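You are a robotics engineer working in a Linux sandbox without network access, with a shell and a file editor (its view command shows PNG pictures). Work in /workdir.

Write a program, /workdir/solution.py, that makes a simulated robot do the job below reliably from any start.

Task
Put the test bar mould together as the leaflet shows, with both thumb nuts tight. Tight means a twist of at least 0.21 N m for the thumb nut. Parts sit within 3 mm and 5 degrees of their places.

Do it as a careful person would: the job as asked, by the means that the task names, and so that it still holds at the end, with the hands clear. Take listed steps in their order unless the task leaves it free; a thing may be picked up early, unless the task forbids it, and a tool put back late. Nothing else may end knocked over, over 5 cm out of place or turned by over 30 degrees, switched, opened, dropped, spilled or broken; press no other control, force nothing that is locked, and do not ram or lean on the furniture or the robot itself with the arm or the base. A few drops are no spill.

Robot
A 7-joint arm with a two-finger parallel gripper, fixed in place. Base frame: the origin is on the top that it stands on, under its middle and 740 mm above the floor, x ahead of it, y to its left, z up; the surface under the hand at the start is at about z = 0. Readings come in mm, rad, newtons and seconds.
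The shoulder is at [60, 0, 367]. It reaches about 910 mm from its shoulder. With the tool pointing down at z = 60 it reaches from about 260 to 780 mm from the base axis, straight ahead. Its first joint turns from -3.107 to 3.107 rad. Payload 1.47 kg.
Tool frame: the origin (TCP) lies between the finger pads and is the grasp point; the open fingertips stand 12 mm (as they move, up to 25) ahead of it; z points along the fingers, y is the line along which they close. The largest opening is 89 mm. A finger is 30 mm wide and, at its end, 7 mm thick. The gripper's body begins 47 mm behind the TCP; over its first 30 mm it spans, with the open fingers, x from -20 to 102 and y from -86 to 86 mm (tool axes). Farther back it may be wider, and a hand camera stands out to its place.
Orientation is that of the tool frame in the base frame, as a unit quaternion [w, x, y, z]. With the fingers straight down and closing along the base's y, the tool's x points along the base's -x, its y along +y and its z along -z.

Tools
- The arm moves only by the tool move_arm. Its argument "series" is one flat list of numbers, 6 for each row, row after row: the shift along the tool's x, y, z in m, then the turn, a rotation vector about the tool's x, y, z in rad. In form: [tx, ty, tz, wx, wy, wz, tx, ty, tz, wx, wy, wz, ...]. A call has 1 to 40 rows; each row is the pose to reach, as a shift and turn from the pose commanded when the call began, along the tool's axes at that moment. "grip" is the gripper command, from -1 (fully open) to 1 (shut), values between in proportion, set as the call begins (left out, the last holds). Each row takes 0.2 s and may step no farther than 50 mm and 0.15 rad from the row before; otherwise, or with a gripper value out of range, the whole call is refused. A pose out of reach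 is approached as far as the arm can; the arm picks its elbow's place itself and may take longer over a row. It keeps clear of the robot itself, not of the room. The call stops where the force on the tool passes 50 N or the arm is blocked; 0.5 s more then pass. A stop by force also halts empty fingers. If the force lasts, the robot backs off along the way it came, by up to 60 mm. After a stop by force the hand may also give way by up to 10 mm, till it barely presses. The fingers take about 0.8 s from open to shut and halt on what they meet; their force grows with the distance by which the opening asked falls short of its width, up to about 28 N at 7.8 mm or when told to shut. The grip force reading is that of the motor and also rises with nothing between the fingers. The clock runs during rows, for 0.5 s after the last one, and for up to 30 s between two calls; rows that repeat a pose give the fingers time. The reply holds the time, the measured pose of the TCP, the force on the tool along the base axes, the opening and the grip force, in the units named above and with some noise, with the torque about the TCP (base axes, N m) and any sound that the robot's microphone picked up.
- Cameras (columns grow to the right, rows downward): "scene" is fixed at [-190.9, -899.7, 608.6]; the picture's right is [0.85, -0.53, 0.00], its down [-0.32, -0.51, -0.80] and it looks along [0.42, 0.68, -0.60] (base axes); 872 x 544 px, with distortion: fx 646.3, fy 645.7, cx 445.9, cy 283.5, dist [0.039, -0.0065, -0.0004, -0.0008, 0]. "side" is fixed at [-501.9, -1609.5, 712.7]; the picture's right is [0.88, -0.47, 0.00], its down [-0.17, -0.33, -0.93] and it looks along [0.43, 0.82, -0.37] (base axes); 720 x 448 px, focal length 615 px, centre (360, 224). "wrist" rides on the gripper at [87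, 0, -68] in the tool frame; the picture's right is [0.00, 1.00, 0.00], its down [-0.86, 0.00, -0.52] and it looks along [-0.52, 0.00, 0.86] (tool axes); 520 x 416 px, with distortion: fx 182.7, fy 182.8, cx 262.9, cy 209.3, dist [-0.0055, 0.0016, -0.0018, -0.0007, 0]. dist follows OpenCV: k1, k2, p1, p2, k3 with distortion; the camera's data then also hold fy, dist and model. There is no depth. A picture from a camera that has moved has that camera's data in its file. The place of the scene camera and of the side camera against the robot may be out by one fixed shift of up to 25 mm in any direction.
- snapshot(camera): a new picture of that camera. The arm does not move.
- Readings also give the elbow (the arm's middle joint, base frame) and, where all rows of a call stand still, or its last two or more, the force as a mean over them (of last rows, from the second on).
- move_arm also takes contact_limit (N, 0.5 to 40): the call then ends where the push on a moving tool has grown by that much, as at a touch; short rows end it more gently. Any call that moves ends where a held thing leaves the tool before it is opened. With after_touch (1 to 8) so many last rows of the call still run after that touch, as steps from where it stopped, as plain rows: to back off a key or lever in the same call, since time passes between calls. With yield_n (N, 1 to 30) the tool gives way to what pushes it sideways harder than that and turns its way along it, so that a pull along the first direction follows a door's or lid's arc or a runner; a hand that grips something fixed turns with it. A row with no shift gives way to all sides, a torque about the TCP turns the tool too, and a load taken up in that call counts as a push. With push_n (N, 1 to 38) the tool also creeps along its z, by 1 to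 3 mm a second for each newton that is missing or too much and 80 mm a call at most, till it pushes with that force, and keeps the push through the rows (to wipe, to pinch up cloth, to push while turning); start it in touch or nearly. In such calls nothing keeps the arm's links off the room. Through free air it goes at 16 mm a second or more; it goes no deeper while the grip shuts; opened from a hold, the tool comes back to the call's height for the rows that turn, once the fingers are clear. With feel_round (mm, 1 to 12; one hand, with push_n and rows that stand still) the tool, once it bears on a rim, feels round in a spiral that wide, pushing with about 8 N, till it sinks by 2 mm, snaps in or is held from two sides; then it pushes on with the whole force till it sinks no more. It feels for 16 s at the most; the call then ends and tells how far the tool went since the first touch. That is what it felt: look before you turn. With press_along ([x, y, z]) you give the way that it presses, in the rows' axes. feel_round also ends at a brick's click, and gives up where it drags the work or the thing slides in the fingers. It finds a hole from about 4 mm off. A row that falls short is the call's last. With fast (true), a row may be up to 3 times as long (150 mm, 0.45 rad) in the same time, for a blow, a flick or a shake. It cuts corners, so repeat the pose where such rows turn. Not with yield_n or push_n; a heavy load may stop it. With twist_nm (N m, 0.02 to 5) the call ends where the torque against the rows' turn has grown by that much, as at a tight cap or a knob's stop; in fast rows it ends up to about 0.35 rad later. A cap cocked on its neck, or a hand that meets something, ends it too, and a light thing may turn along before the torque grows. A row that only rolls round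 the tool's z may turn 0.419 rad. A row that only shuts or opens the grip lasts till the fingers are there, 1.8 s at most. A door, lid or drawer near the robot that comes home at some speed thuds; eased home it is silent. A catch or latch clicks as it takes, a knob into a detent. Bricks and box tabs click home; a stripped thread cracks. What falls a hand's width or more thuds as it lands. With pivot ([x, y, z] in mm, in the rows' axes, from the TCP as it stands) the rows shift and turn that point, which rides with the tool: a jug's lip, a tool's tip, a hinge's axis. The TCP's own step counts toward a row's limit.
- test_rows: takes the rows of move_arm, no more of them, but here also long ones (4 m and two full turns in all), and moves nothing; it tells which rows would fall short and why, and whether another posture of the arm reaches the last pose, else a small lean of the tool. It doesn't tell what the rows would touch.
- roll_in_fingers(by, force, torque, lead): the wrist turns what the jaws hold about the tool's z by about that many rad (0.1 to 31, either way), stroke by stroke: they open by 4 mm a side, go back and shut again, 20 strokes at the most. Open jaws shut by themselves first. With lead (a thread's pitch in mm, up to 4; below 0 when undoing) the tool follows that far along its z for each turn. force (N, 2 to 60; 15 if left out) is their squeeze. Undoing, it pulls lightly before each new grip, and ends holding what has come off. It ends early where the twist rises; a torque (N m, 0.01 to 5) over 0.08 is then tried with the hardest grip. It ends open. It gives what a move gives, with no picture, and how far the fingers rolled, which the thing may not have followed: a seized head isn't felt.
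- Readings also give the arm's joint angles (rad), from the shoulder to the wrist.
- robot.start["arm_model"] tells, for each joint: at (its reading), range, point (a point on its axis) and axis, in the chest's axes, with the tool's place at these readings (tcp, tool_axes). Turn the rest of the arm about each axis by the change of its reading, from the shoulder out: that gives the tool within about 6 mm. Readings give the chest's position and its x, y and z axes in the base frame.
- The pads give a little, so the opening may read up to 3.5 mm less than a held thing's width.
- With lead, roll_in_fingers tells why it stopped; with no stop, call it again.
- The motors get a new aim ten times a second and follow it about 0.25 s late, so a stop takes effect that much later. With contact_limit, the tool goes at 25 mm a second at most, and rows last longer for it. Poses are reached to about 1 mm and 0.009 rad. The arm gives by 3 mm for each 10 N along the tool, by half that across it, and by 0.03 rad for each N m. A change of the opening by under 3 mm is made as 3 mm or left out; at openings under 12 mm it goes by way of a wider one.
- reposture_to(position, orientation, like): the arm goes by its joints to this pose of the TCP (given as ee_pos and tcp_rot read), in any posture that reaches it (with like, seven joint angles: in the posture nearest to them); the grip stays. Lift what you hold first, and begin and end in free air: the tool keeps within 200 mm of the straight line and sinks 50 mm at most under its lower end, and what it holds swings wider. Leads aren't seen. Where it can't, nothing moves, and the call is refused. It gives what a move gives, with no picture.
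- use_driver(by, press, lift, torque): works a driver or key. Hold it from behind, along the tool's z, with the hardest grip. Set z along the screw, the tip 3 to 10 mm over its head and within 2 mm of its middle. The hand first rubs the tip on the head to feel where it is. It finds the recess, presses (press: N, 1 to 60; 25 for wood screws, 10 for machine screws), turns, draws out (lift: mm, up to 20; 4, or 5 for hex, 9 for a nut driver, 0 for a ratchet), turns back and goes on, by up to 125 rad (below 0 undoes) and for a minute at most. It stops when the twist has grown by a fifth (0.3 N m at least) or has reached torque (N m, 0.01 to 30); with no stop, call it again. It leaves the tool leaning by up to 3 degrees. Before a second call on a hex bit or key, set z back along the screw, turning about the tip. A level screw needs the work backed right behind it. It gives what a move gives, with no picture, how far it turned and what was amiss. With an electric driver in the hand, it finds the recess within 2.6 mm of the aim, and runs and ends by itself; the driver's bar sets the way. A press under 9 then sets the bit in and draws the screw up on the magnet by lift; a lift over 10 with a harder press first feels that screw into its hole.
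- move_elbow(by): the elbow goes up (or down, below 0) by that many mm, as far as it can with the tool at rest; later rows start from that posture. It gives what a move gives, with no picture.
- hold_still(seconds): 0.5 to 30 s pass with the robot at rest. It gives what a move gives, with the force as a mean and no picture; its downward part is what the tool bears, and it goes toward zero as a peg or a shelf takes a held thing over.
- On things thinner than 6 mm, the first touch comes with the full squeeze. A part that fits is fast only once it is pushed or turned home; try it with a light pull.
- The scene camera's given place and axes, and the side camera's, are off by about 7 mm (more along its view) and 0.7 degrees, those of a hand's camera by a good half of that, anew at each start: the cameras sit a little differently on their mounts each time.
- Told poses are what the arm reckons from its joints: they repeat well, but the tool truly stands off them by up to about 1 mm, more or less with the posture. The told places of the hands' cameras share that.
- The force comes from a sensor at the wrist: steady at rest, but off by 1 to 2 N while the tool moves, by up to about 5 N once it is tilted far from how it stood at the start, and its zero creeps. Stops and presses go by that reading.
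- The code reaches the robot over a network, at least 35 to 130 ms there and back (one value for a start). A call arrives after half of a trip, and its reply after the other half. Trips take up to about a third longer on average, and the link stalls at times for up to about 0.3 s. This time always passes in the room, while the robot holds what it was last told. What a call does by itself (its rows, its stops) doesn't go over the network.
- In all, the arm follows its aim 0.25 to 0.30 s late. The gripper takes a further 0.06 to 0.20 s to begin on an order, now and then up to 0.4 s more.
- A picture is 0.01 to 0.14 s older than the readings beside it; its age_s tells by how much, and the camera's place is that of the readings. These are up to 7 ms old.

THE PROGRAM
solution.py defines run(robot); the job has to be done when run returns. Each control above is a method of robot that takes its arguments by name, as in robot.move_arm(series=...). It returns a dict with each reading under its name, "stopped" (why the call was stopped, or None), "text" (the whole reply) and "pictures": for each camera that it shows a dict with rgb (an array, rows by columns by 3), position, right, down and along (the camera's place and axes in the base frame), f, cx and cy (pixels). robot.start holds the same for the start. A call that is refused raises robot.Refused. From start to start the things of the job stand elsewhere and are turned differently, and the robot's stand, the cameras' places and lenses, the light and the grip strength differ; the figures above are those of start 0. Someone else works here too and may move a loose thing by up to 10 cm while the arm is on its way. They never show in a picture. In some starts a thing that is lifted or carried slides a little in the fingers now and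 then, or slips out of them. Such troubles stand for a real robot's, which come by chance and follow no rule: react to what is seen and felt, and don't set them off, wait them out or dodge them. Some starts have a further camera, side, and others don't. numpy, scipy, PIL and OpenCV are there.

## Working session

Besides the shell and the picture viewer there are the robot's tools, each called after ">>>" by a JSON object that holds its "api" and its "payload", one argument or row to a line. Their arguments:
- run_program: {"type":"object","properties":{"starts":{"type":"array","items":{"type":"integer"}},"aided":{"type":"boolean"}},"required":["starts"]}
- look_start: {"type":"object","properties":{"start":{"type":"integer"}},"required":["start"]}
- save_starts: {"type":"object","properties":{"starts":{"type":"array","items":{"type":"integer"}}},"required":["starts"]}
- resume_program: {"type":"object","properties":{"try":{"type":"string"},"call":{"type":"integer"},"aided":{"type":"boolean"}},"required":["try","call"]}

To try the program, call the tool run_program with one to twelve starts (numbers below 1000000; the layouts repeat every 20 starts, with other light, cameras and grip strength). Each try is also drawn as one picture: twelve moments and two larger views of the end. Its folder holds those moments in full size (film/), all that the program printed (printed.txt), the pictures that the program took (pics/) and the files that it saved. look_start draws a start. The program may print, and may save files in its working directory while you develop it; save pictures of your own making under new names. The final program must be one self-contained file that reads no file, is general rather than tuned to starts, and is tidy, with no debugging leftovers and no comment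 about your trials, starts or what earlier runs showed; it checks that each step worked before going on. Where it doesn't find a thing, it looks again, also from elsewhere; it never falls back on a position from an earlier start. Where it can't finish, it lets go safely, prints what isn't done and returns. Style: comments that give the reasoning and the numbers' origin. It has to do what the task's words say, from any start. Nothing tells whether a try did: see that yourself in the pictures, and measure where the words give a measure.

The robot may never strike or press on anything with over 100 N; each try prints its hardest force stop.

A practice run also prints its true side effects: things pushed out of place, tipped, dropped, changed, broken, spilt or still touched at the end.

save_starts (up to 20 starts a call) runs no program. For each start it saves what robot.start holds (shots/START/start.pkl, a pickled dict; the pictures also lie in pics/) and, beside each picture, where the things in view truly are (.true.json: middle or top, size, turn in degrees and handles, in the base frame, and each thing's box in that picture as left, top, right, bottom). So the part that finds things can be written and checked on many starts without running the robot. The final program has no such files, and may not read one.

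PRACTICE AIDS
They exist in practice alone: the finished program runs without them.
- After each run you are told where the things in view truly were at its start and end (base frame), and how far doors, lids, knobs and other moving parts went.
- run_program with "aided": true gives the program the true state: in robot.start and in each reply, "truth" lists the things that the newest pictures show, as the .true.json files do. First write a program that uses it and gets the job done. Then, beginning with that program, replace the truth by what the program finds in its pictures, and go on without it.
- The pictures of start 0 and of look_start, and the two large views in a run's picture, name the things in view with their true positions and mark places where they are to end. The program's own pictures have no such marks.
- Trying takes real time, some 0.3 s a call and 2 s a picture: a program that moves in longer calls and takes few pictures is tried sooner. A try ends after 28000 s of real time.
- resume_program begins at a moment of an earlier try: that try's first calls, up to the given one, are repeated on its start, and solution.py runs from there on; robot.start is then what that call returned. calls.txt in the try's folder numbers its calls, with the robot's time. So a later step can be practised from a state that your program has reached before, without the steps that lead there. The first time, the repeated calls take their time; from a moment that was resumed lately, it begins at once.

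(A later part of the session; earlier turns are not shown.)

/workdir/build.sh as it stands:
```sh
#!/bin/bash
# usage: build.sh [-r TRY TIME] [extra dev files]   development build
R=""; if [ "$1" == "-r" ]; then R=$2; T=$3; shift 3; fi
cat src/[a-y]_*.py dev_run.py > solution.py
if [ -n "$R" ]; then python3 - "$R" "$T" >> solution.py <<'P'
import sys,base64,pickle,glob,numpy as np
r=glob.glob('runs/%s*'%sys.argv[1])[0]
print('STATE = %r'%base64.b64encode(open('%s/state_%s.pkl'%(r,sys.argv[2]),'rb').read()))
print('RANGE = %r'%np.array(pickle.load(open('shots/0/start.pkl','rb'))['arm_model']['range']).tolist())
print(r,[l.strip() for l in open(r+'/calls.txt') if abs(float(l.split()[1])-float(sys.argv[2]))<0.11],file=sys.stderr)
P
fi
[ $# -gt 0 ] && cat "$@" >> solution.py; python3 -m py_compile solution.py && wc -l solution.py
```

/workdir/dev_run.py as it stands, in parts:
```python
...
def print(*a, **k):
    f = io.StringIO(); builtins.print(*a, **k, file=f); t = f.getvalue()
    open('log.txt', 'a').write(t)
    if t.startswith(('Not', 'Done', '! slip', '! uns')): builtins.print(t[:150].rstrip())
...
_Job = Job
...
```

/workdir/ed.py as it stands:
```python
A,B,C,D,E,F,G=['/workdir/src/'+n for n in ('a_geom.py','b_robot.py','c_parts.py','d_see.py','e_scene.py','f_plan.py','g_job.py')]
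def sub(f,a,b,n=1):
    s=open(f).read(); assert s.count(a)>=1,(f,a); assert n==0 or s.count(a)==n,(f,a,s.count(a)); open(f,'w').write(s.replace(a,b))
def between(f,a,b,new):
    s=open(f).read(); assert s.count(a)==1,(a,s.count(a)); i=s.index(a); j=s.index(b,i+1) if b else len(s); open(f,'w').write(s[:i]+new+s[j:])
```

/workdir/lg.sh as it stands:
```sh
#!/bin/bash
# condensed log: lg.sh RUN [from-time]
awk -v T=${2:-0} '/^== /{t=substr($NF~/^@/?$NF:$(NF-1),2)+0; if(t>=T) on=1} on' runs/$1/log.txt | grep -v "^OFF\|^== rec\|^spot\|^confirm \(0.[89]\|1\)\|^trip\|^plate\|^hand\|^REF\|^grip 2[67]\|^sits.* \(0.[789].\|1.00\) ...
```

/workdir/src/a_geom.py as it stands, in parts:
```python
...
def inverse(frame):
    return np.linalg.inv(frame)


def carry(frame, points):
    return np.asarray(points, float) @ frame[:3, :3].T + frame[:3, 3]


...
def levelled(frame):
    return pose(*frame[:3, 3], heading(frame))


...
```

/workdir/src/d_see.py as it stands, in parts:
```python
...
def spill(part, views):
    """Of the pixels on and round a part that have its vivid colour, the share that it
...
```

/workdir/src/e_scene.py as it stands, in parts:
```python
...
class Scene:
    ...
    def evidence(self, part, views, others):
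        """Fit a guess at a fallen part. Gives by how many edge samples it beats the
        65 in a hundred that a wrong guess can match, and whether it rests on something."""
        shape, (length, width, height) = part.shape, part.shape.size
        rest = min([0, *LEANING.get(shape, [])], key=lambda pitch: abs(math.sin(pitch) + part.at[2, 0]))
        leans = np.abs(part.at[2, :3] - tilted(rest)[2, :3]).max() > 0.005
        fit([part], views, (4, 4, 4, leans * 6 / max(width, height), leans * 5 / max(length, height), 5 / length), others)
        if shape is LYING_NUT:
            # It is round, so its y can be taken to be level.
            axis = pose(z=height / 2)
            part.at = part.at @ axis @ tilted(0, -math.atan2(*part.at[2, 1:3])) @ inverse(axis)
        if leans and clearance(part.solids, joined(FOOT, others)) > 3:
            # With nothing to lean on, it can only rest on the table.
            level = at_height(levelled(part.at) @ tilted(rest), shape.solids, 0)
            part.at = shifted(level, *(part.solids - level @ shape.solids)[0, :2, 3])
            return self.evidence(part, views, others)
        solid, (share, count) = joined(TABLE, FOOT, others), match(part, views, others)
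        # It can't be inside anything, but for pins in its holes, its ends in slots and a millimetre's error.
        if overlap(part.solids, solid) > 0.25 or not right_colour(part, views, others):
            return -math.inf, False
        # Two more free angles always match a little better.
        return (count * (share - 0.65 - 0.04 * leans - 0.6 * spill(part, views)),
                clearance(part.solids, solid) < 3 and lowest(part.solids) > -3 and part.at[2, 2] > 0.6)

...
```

```bash
cd /workdir && W=150 ./lg.sh 045_start38 | grep -v "^grip\|^  true" | head -70
```

```text
plan 1.9 divider on its side (499.5,-28.8,0.0|-47.2) [-11.25 0 -27.11|0 1.000 0] (53.5,49.0,83.0|90.0) 0
slot 0 -0.2 [ 0.  -1.  -0.3]
recognise divider [ 291. -303.] 3 [('21', ' on end', '0.77', '[292.43 -305.04 18.26|-0.048 -0.044 1.563]')]
plan 1.6 divider on end (292.4,-305.0,18.3|89.6) [-19.37 0 -75.95|0 1.000 0] (-209.8,210.2,11.0|48.4) 0
confirm 0.76 13 [0.10 0.04 -0.00|-0 0 0.005] 2
recognise divider [450.  25.] 3 [('96', 'divider', '0.99', '[449.69 25.93 -0.71|0 -0 1.566]')]
plan 2.3 divider (166.7,-492.2,11.5|-78.6) [-5.98 0 -41.64|0 -0.150 0] (0.0,0.0,18.0|0.0) 0
FETCHED 0 1191.4
recognise divider [ 355. -276.] 3 [('70', 'divider', '0.89', '[358.87 -274.22 -0.92|0 0 -1.509]')]
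plan 2.3 divider (358.9,-274.2,0.0|-86.5) [-5.98 0 -41.64|0 -0.150 0] (0.0,0.0,18.0|0.0) 0
FETCHED 1 1249.0
recognise divider [ 394. -276.] 3 [('53', 'ts side', '0.99', '[397.70 -275.15 -0.97|0 -0 1.491]')]
plan 1.9 divider on its side (397.7,-275.1,0.0|85.5) [-2.49 0 -30.11|-0.883 -0 -3.015] (53.5,-3.0,83.0|90.0) 0
slot 0 2.1 [-0.6 -0.3  0.3]
recognise divider [ 239. -303.] 3 [('19', ' on end', '0.76', '[240.79 -302.34 18.85|-0.045 -0.044 1.543]')]
plan 2.9 divider on end (240.8,-302.3,18.8|88.4) [-19.37 0 -75.95|0 1.000 0] (-39.7,135.5,11.0|48.4) 0
recognise divider [ 375. -275.] 3 [('76', 'divider', '0.91', '[375.17 -272.36 -0.79|0 0 -1.573]')]
plan 2.3 divider (375.2,-272.4,0.0|-90.1) [-5.98 0 -41.64|0 -0.150 0] (0.0,0.0,18.0|0.0) 0
FETCHED 2 1440.8
recognise divider [345. -52.] 3 [('73', 'ts side', '1.00', '[349.59 -50 -0.45|-0 -0 1.480]')]
plan 1.3 divider on its side (349.6,-50.0,0.0|-95.2) [-11.25 0 -27.11|0 1.000 0] (53.5,49.0,83.0|90.0) 0
slot 0 -0.2 [-0.1 -0.3 -0.1]
recognise divider [ 291. -303.] 3 [('53', ' on end', '0.88', '[292.74 -304.72 18.21|-0.048 -0.045 1.545]')]
plan 2.8 divider on end (292.7,-304.7,18.2|88.5) [-19.37 0 -75.95|0 1.000 0] (-39.7,135.5,11.0|48.4) 0
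recognise divider [ 375. -275.] 3 [('69', 'divider', '0.89', '[374.62 -273.88 -1.35|-0 -0 -1.571]')]
plan 2.3 divider (374.6,-273.9,0.0|-90.0) [-5.98 0 -41.64|0 -0.150 0] (0.0,0.0,18.0|0.0) 0
FETCHED 3 1634.6
recognise divider [ 356. -274.] 3 [('45', 'ts side', '0.99', '[343.75 -271.12 -0.58|-0 -0 1.417]'), ('20', 'ts side', '0.80', '[342.72 -277.67 -0.67|-
drag (343.7,-271.1,0.0|81.2) [0 0 30.26|-2.997 0.942 -0] [32. 13.]
drawn (376.8,-259.3,30.2|46.3) [-1.7 -1.7  5.1] None
recognise divider [ 377. -258.] 3 [('62', 'ts side', '1.00', '[376.43 -258.47 -1.09|-0 0 1.408]')]
plan 1.9 divider on its side (376.4,-258.5,0.0|80.7) [-2.49 0 -30.11|-0.883 -0 -3.015] (53.5,-3.0,83.0|90.0) 0
slot 0 1.2 [ 0.3  0.  -0.1]
recognise divider [ 239. -303.] 3 [('30', ' on end', '0.82', '[239.96 -302.50 18.53|-0.032 -0.039 1.510]')]
plan 2.9 divider on end (240.0,-302.5,18.5|86.5) [-19.37 0 -75.95|0 1.000 0] (-39.7,135.5,11.0|48.4) 0
confirm 0.79 11 [-0.28 0.22 -0.00|-0 -0 0.018] 2
recognise divider [ 375. -275.] 3 [('60', 'divider', '0.86', '[375.00 -272.75 -0.76|0 -0 -1.569]'), ('11', 'divider', '0.69', '[375.03 -279.13 -0.82|0
plan 2.3 divider (375.0,-272.7,0.0|-89.9) [-5.98 0 -41.64|0 -0.150 0] (0.0,0.0,18.0|0.0) 0
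FETCHED 4 1915.3
```

```bash
cd /workdir && python3 - <<'E'
from ed import *
sub(E,'''        # Two more free angles always match a little better.
        return (count * (share - 0.65 - 0.04 * leans - 0.6 * spill(part, views)),''','''        # Two more free angles always match a little better; the shaded sides of a part on end show less.
        return (count * (share - 0.65 - 0.04 * leans + 0.08 * shape.on_end - 0.6 * spill(part, views)),''')
E
./build.sh -r 038_start39 1047.1; W=150 ./lg.sh 038_start39 1000 | head -30;  W=170 ./lg.sh 038_start38 2730 | head -40
```

```text
2281 solution.py
== inspect @1010.9 
== thumb nut @1025.0 
plan 2.2 thumb nut (292.0,174.7,-0.0|30.0) [1.84 0 -32.78|0 -0.150 0] (77.0,0.0,56.0|-150.0) 0
inject thumb nut [0 0] [382. 137.  92.] in plate [ 326. -157.]
TA: the part has left the fingers
== setback @1047.1 
! dropped thumb nut [381. 136.  92.]
recognise thumb nut [381. 136.] 3 []
  true [([403, 223, 12], 107, 47)] found []
recognise thumb nut [ 502. -205.] 3 []
  true [([403, 223, 12], 107, 47)] found []
recognise thumb nut [ 750. -452.] 3 []
  true [([403, 223, 12], 107, 47)] found []
recognise thumb nut [254.  42.] 3 []
  true [([403, 223, 12], 107, 47)] found []
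plan 2.2 thumb nut (227.4,163.7,-0.0|40.0) [1.84 0 -32.78|0 -0.150 0] (77.0,0.0,56.0|-150.0) 0
confirm 0.79 38 [-0.45 -1.13 0.00|-0 0 0] 1
down 7.0 feel 0.3 : it sank and bears again, or is h in short 0.3 [0.4 0.1 1.3] [1.92 0.39 0.31|-0.001 -0.003 0.001] True
sits thumb nut [0.05 0.29 0.20|0 -0.001 0] 0.42
sits thumb nut [-0.79 -0.91 3.48|0.002 -0.167 0] 0.50
TA: the thumb nut does not sit in its place
== setback @1167.8 
recognise thumb nut [381. 136.] 3 []
  true [([403, 223, 12], 107, 47)] found []
recognise thumb nut [ 502. -205.] 3 []
  true [([403, 223, 12], 107, 47)] found []
recognise thumb nut [ 750. -452.] 3 []
  true [([403, 223, 12], 107, 47)] found []
recognise thumb nut [254.  42.] 3 []
  true [([403, 223, 12], 107, 47)] found []
== setback @2750.2 
! dropped clamp strap [ 253. -220.   86.]
recognise clamp strap [ 253. -220.] 3 []
  true [([265, -189, 57], 83, 121)] found []
recognise clamp strap [ 239. -249.] 3 []
  true [([265, -189, 57], 83, 121)] found []
recognise clamp strap [240. 101.] 3 []
  true [([265, -189, 57], 83, 121)] found []
recognise clamp strap [ 239. -599.] 3 []
  true [([265, -189, 57], 83, 121)] found []
TA: no clamp strap was found
== setback @2828.8 
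recognise clamp strap [ 253. -220.] 3 [('61', 'ts side', '0.86', '[264.19 -197.08 43.12|0.055 0.827 2.924]')]
  true [([265, -189, 57], 83, 121)] found [ 265. -188.   58.]
plan 3.5 clamp strap on its side (264.2,-197.1,43.1|173.8) [-16.77 0 -43.67|0 0.700 0] (-386.6,72.8,74.8|48.4) 0
grip 9.9 [ 0.3 -2.1 -0.3] [-0.53 0.52 1.55|0.002 -0.004 -0.002]
recognise clamp strap [325. 125.] 3 [('135', ' on end', '0.91', '[323.85 127.58 0.53|0 -0 0.763]')]
  true [([324, 127, 75], -45, 90)] found [324. 128.  75.]
plan 1.6 clamp strap on end (323.9,127.6,0.0|-136.3) [-25.15 0 -85.61|0 1.000 0] (-200.0,210.2,5.0|48.4) 0
grip 34.0 [ 0.3 -0.8 -0.5] [-0.88 -0.23 0.69|-0.002 0.003 -0.002]
recognise clamp strap [450.  25.] 3 [('158', 'p strap', '0.97', '[450.21 25.09 -0.01|-0 -0 1.561]')]
  true [] found [450.  25.   5.]
plan 2.2 clamp strap (450.2,25.1,0.0|-90.6) [-8.00 0 -26.12|0 0 0] (-77.0,0.0,40.0|-90.0) 0
grip 34.0 [ 0.5 -0.7 -0.3] [0.22 0.55 0.91|0 0.003 -0.006]
down -0.8 in short -0.8 [-0.3 -0.5 -1.6] [-0.31 -0.16 -0.77|0.003 -0.002 0.001] True
== inspect @3036.4 
== thumb nut @3049.8 
plan 2.1 thumb nut (376.6,-561.3,0.0|-49.4) [0 0 -30.82|0 0 0] (77.0,0.0,56.0|150.0) 0
inject thumb nut [0.19 0.46] [ 273. -302.   95.] in plate [53. 33.]
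TA: the part has left the fingers
== setback @3075.9 
! dropped thumb nut [ 278. -316.   90.]
recognise thumb nut [ 278. -316.] 3 []
  true [([405, -224, 9], 71, 0)] found []
recognise thumb nut [ 239. -249.] 3 [('26', 'umb nut', '1.00', '[404.59 -223.75 -1.28|0 -0 0.217]')]
  true [([405, -224, 9], 71, 0)] found [ 405. -224.    9.]
recognise thumb nut [ 405. -224.] 3 [('41', 'umb nut', '0.93', '[404.13 -223.87 0.01|0 0 0.270]')]
  true [([405, -224, 9], 71, 0)] found [ 404. -224.    9.]
plan 2.1 thumb nut (404.1,-223.9,0.0|-134.5) [0 0 -30.82|0 0 0] (77.0,0.0,56.0|150.0) 0
grip 25.8 [ 0.6 -0.6 -0.2] [1.27 0.05 -0.47|0.001 -0.001 -0.002]runs/038_start39 ['724 1047.1 s move_arm']
```

>>> {"api": "resume_program", "payload": {
  "try": "038_start39",
  "call": 724,
  "aided": true
}}

```text
start 39: the program ran to its end; ended at 1434 s after 258 calls; force stops 0; side effects: none; picture: runs/046_start39/film.png
truly, at the start (base frame, mm): slotted end bar middle [636.0, -307.0, 11.0], turned 147.0 degrees; clamp strap middle [785.0, -387.0, 5.0], turned 134.0 degrees; slotted end bar middle [777.0, -284.0, 11.0], turned 120.0 degrees; clamp strap middle [654.0, -540.0, 5.0], turned 104.0 degrees; divider strip middle [395.0, 57.0, 23.0], turned 155.0 degrees; divider strip middle [382.0, 28.0, 23.0], turned 155.0 degrees; divider strip middle [369.0, -1.0, 23.0], turned 155.0 degrees; divider strip middle [355.0, -30.0, 23.0], turned 155.0 degrees; divider strip middle [342.0, -59.0, 23.0], turned 155.0 degrees; stop block middle [429.0, 129.0, 19.0], turned 160.0 degrees; stop block middle [205.0, 46.0, 19.0], turned 147.0 degrees; stop block middle [288.0, -107.0, 19.0], turned 117.0 degrees; thumb nut middle [229.0, 163.0, 9.0], turned 136.0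 degrees; thumb nut middle [293.0, 174.0, 9.0], turned 108.0 degrees; divider holder middle [369.0, -1.0, 10.0], turned 155.0 degrees; mould base plate middle [502.0, -205.0, 33.0], turned 135.0 degrees
truly, at the end (base frame, mm): slotted end bar middle [447.0, -150.0, 29.0], turned 135.0 degrees; clamp strap middle [557.0, -260.0, 45.0], turned -45.0 degrees; slotted end bar middle [557.0, -260.0, 29.0], turned -45.0 degrees; clamp strap middle [448.0, -150.0, 45.0], turned 135.0 degrees; divider strip middle [539.0, -168.0, 29.0], turned 135.0 degrees; divider strip middle [520.0, -187.0, 29.0], turned 135.0 degrees; divider strip middle [503.0, -206.0, 29.0], turned -45.0 degrees; divider strip middle [483.0, -224.0, 29.0], turned -45.0 degrees; divider strip middle [466.0, -243.0, 29.0], turned 135.0 degrees; stop block middle [500.0, -222.0, 37.0], turned -45.0 degrees; stop block middle [501.0, -150.0, 37.0], turned 135.0 degrees; stop block middle [501.0, -186.0, 37.0], turned 45.0 degrees; thumb nut middle [556.0, -260.0, 59.0], turned 17.0 degrees; thumb nut middle [448.0, -151.0, 59.0], turned -79.0 degrees; mould base plate middle [502.0, -205.0, 33.0], turned 135.0 degrees; leaflet middle [329.0, -379.0, 133.0], turned 131.0 degrees
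Done.
```

```bash
cd /workdir; W=170 ./lg.sh 046_start39 | grep -v "^grip\|^roll" | head -50; ./build.sh -r 038_start25 1784.7
```

```text
== thumb nut @1048.3 
recognise thumb nut [381. 136.] 3 [('36', 'its rim', '0.89', '[404.09 232.21 1.32|0.673 0.524 -1.723]')]
  true [([403, 223, 12], 107, 47)] found [402. 225.  14.]
plan 2.2 thumb nut on its rim (404.1,232.2,2.0|-104.2) [-21.49 0 -27.53|0 1.000 0] (119.8,-169.6,9.0|72.3) 0
confirm 0.69 54 [0.73 0.03 0.00|-0 0 -0.001] 2
recognise thumb nut [550.  -0.] 3 [('40', 'umb nut', '0.93', '[549.18 -1.18 -0.27|0 0 0.123]')]
  true [([550, -1, 9], -157, 0)] found [549.  -1.   9.]
plan 2.1 thumb nut (549.2,-1.2,0.0|-82.9) [0 0 -30.82|0 0 0] (77.0,0.0,56.0|-120.0) 0
down 7.3 feel -0.6 : it sank and bears again, or is h in short -0.6 [-0.1 -0.6  1.4] [-1.71 0.46 -0.62|-0.001 0 -0.002] True
== tighten @1163.3 
stroke -1.8 (447.1,-150.4,77.8|75.1) (447.1,-150.4,77.8|-85.3)
== thumb nut @1272.3 
plan 2.3 thumb nut (227.4,163.7,-0.0|70.0) [1.84 0 -32.78|0 -0.150 0] (-77.0,0.0,56.0|-150.0) 0
down 8.3 feel -0.5 : it sank and bears again, or is h in short -0.5 [ 1.1 -0.9  1.4] [-2.79 -0.32 -0.51|-0.006 -0.009 0.001] True
== tighten @1313.5 
stroke -1.8 (556.2,-259.1,77.8|75.1) (556.2,-259.1,77.8|-85.3)
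Done.
2281 solution.pyruns/038_start25 ['1188 1784.7 s reposture_to']
```

>>> {"api": "resume_program", "payload": {
  "try": "038_start25",
  "call": 1188,
  "aided": true
}}

```text
start 25: the program ran to its end; ended at 2055 s after 182 calls; force stops 0; side effects: none; picture: runs/047_start25/film.png
truly, at the start (base frame, mm): slotted end bar middle [692.0, -320.0, 11.0], turned -180.0 degrees; clamp strap middle [758.0, -130.0, 5.0], turned 150.0 degrees; slotted end bar middle [775.0, -309.0, 11.0], turned -173.0 degrees; clamp strap middle [870.0, -105.0, 5.0], turned 162.0 degrees; divider strip middle [322.0, -263.0, 23.0], turned -164.0 degrees; divider strip middle [331.0, -294.0, 23.0], turned -164.0 degrees; divider strip middle [340.0, -325.0, 23.0], turned -164.0 degrees; divider strip middle [348.0, -355.0, 23.0], turned -164.0 degrees; divider strip middle [357.0, -386.0, 23.0], turned -164.0 degrees; stop block middle [185.0, -157.0, 19.0], turned -176.0 degrees; stop block middle [281.0, -157.0, 19.0], turned -169.0 degrees; stop block middle [192.0, -231.0, 19.0], turned 173.0 degrees; thumb nut middle [93.0, -315.0, 9.0], turned -156.0 degrees; thumb nut middle [118.0, -237.0, 9.0], turned 158.0 degrees; divider holder middle [340.0, -325.0, 10.0], turned -164.0 degrees; mould base plate middle [550.0, -240.0, 33.0], turned 180.0 degrees
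truly, at the end (base frame, mm): slotted end bar middle [473.0, -241.0, 29.0], turned -180.0 degrees; clamp strap middle [474.0, -241.0, 45.0], turned -180.0 degrees; slotted end bar middle [628.0, -240.0, 29.0], turned 0.0 degrees; clamp strap middle [628.0, -240.0, 45.0], turned -180.0 degrees; divider strip middle [550.0, -292.0, 29.0], turned -180.0 degrees; divider strip middle [550.0, -215.0, 29.0], turned -180.0 degrees; divider strip middle [550.0, -266.0, 29.0], turned 0.0 degrees; divider strip middle [551.0, -240.0, 29.0], turned 0.0 degrees; divider strip middle [551.0, -188.0, 29.0], turned 0.0 degrees; stop block middle [561.0, -253.0, 37.0], turned -180.0 degrees; stop block middle [536.0, -227.0, 37.0], turned 0.0 degrees; stop block middle [510.0, -202.0, 37.0], turned 0.0 degrees; thumb nut middle [627.0, -240.0, 59.0], turned -53.0 degrees; thumb nut middle [473.0, -240.0, 59.0], turned 157.0 degrees; mould base plate middle [550.0, -240.0, 33.0], turned 180.0 degrees; divider holder middle [340.0, -324.0, 10.0], turned -164.0 degrees
Done.
```

```bash
cd /workdir; W=170 ./lg.sh 047_start25 | grep -v "^grip\|^roll" | head -50; grep -h -B3 "^down" runs/046*/log.txt | cut -c1-200; cat t49.py
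```

```text
== thumb nut @1786.1 
recognise thumb nut [ 201. -389.] 3 [('25', 'its rim', '0.94', '[80.18 -496.09 2.44|-0.599 0.573 1.532]')]
  true [([77, -486, 12], -163, 47)] found [  80. -489.   14.]
plan 1.2 thumb nut on its rim (80.2,-496.1,2.0|92.5) [-21.49 0 -27.53|0 1.000 0] (375.2,145.9,9.0|89.2) 0
recognise thumb nut [ 175. -400.] 3 [('47', 'umb nut', '0.97', '[174.67 -401.91 0.36|-0 0 -1.654]')]
  true [([174, -401, 9], 23, 0)] found [ 175. -402.    9.]
plan 2.1 thumb nut (174.7,-401.9,0.0|-124.8) [0 0 -30.82|0 0 0] (-77.0,0.0,56.0|120.0) 0
confirm 0 39 [0.47 -0.63 -0.09|0 0 -0] 1
lost thumb nut (174.4,-401.1,0.0|-124.8) 0 39
TA: a part is no longer where it was
== setback @1879.7 
recognise thumb nut [ 174. -401.] 3 [('37', 'umb nut', '0.96', '[122.57 -469.43 0.24|0 -0 0.299]')]
  true [([122, -469, 9], 23, 0)] found [ 123. -469.    9.]
plan 2.1 thumb nut (122.6,-469.4,0.0|-12.9) [0 0 -30.82|0 0 0] (-77.0,0.0,56.0|120.0) 0
down 7.1 feel -0.6 : it sank and bears again, or is h in short -0.6 [ 1.  -0.4  0. ] [-0.57 -0.84 -0.64|0.004 -0.005 0.003] True
== tighten @1942.4 
stroke -1.8 (626.9,-239.7,77.8|30.1) (626.9,-239.7,77.8|-130.3)
Done.
grip 26.0 [-0.1  0.   1. ] [-0.04 -0.33 0.86|0.001 -0.003 0.001]
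hand [-0.34 -0.16 -0.25|0.000 -0.014 -0.000] 0.98 29 plate [-0.77 0.29 0.59|0.001 -0.008 -0.005] 0.94 273
hand [-0.34 -0.22 -0.25|0.000 -0.015 -0.000] 0.99 29 plate [-0.80 0.13 0.75|0.005 -0.006 -0.004] 0.96 225
down 7.3 feel -0.6 : it sank and bears again, or is h in short -0.6 [-0.1 -0.6  1.4] [-1.71 0.46 -0.62|-0.001 0.000 -0.002] True
--
grip 26.0 [ 0.  -0.1  1.2] [0.98 -0.23 -0.25|-0.002 -0.002 0.002]
hand [0.32 -0.28 -0.35|-0.000 0.003 -0.000] 0.97 29 plate [-0.57 -0.21 0.03|-0.001 -0.004 -0.004] 0.89 264
hand [0.24 -0.21 -0.48|0.000 0.002 0.000] 0.90 29 plate [-0.49 -0.06 0.30|-0.001 -0.004 -0.003] 0.87 291
down 8.3 feel -0.5 : it sank and bears again, or is h in short -0.5 [ 1.1 -0.9  1.4] [-2.79 -0.32 -0.51|-0.006 -0.009 0.001] True
import glob,re,sys,numpy as np,collections
D=collections.defaultdict(list)
num=lambda s:[float(x) for x in re.findall(r'-?\d+\.?\d*',s)]
for pat in sys.argv[1:]:
  for f in glob.glob('runs/%s*/log.txt'%pat):
    k=None
    for l in open(f):
        if l.startswith('plan '): k=re.match(r'plan \S+ ([a-z ]*)',l).group(1).strip(); pl=l; first=True; g=None
        if l.startswith('grip') and '|' in l and 'roll' not in l: g=num(l[l.rindex('['):])[:3]
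        if l.startswith('hand'): h=num(l[:l.index(']')])[:3]
        if l.startswith('down') and g and first:
            first=False; s=num(l[l.rindex('['):])[:3]; D[k].append(g+h+s+['feel' in l])
for k,v in D.items():
    v=np.array(v); print(k,len(v)); print(' mean',v.mean(0).round(2)); print(' sd  ',v.std(0).round(2))
```

```bash
cd /workdir && cat >> dev_run.py <<'E'
_measure = _Job.measure
def measure(self, views):
    plate = _measure(self, views); part = self.arm.tool @ inverse(self.hold); sh = self.held.shape
    T = self.robot.truths[-1]; est = carry(part, [0, 0, sh.height / 2])
    mine = [t for t in T if sh.name.split()[-1] in t['name'] and np.linalg.norm(est - t['centre']) < 8]; base = [t for t in T if 'base plate' in t['name']]
    if mine and base:
        e = (np.array(mine[0]['centre']) - base[0]['centre']) - (est - carry(plate, [0, 0, 32.5]))
        print('AIM', sh.name.split()[-1], len(views), (levelled(self.arm.tool)[:3, :3].T @ e).round(2), end=' | ')
    return plate
_Job.measure = measure
E
sed -n '/def levelled/,/^def /p' src/a_geom.py; ./build.sh
```

```text
def levelled(frame):
    return pose(*frame[:3, 3], heading(frame))


def distance(a, b):
2289 solution.py
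```

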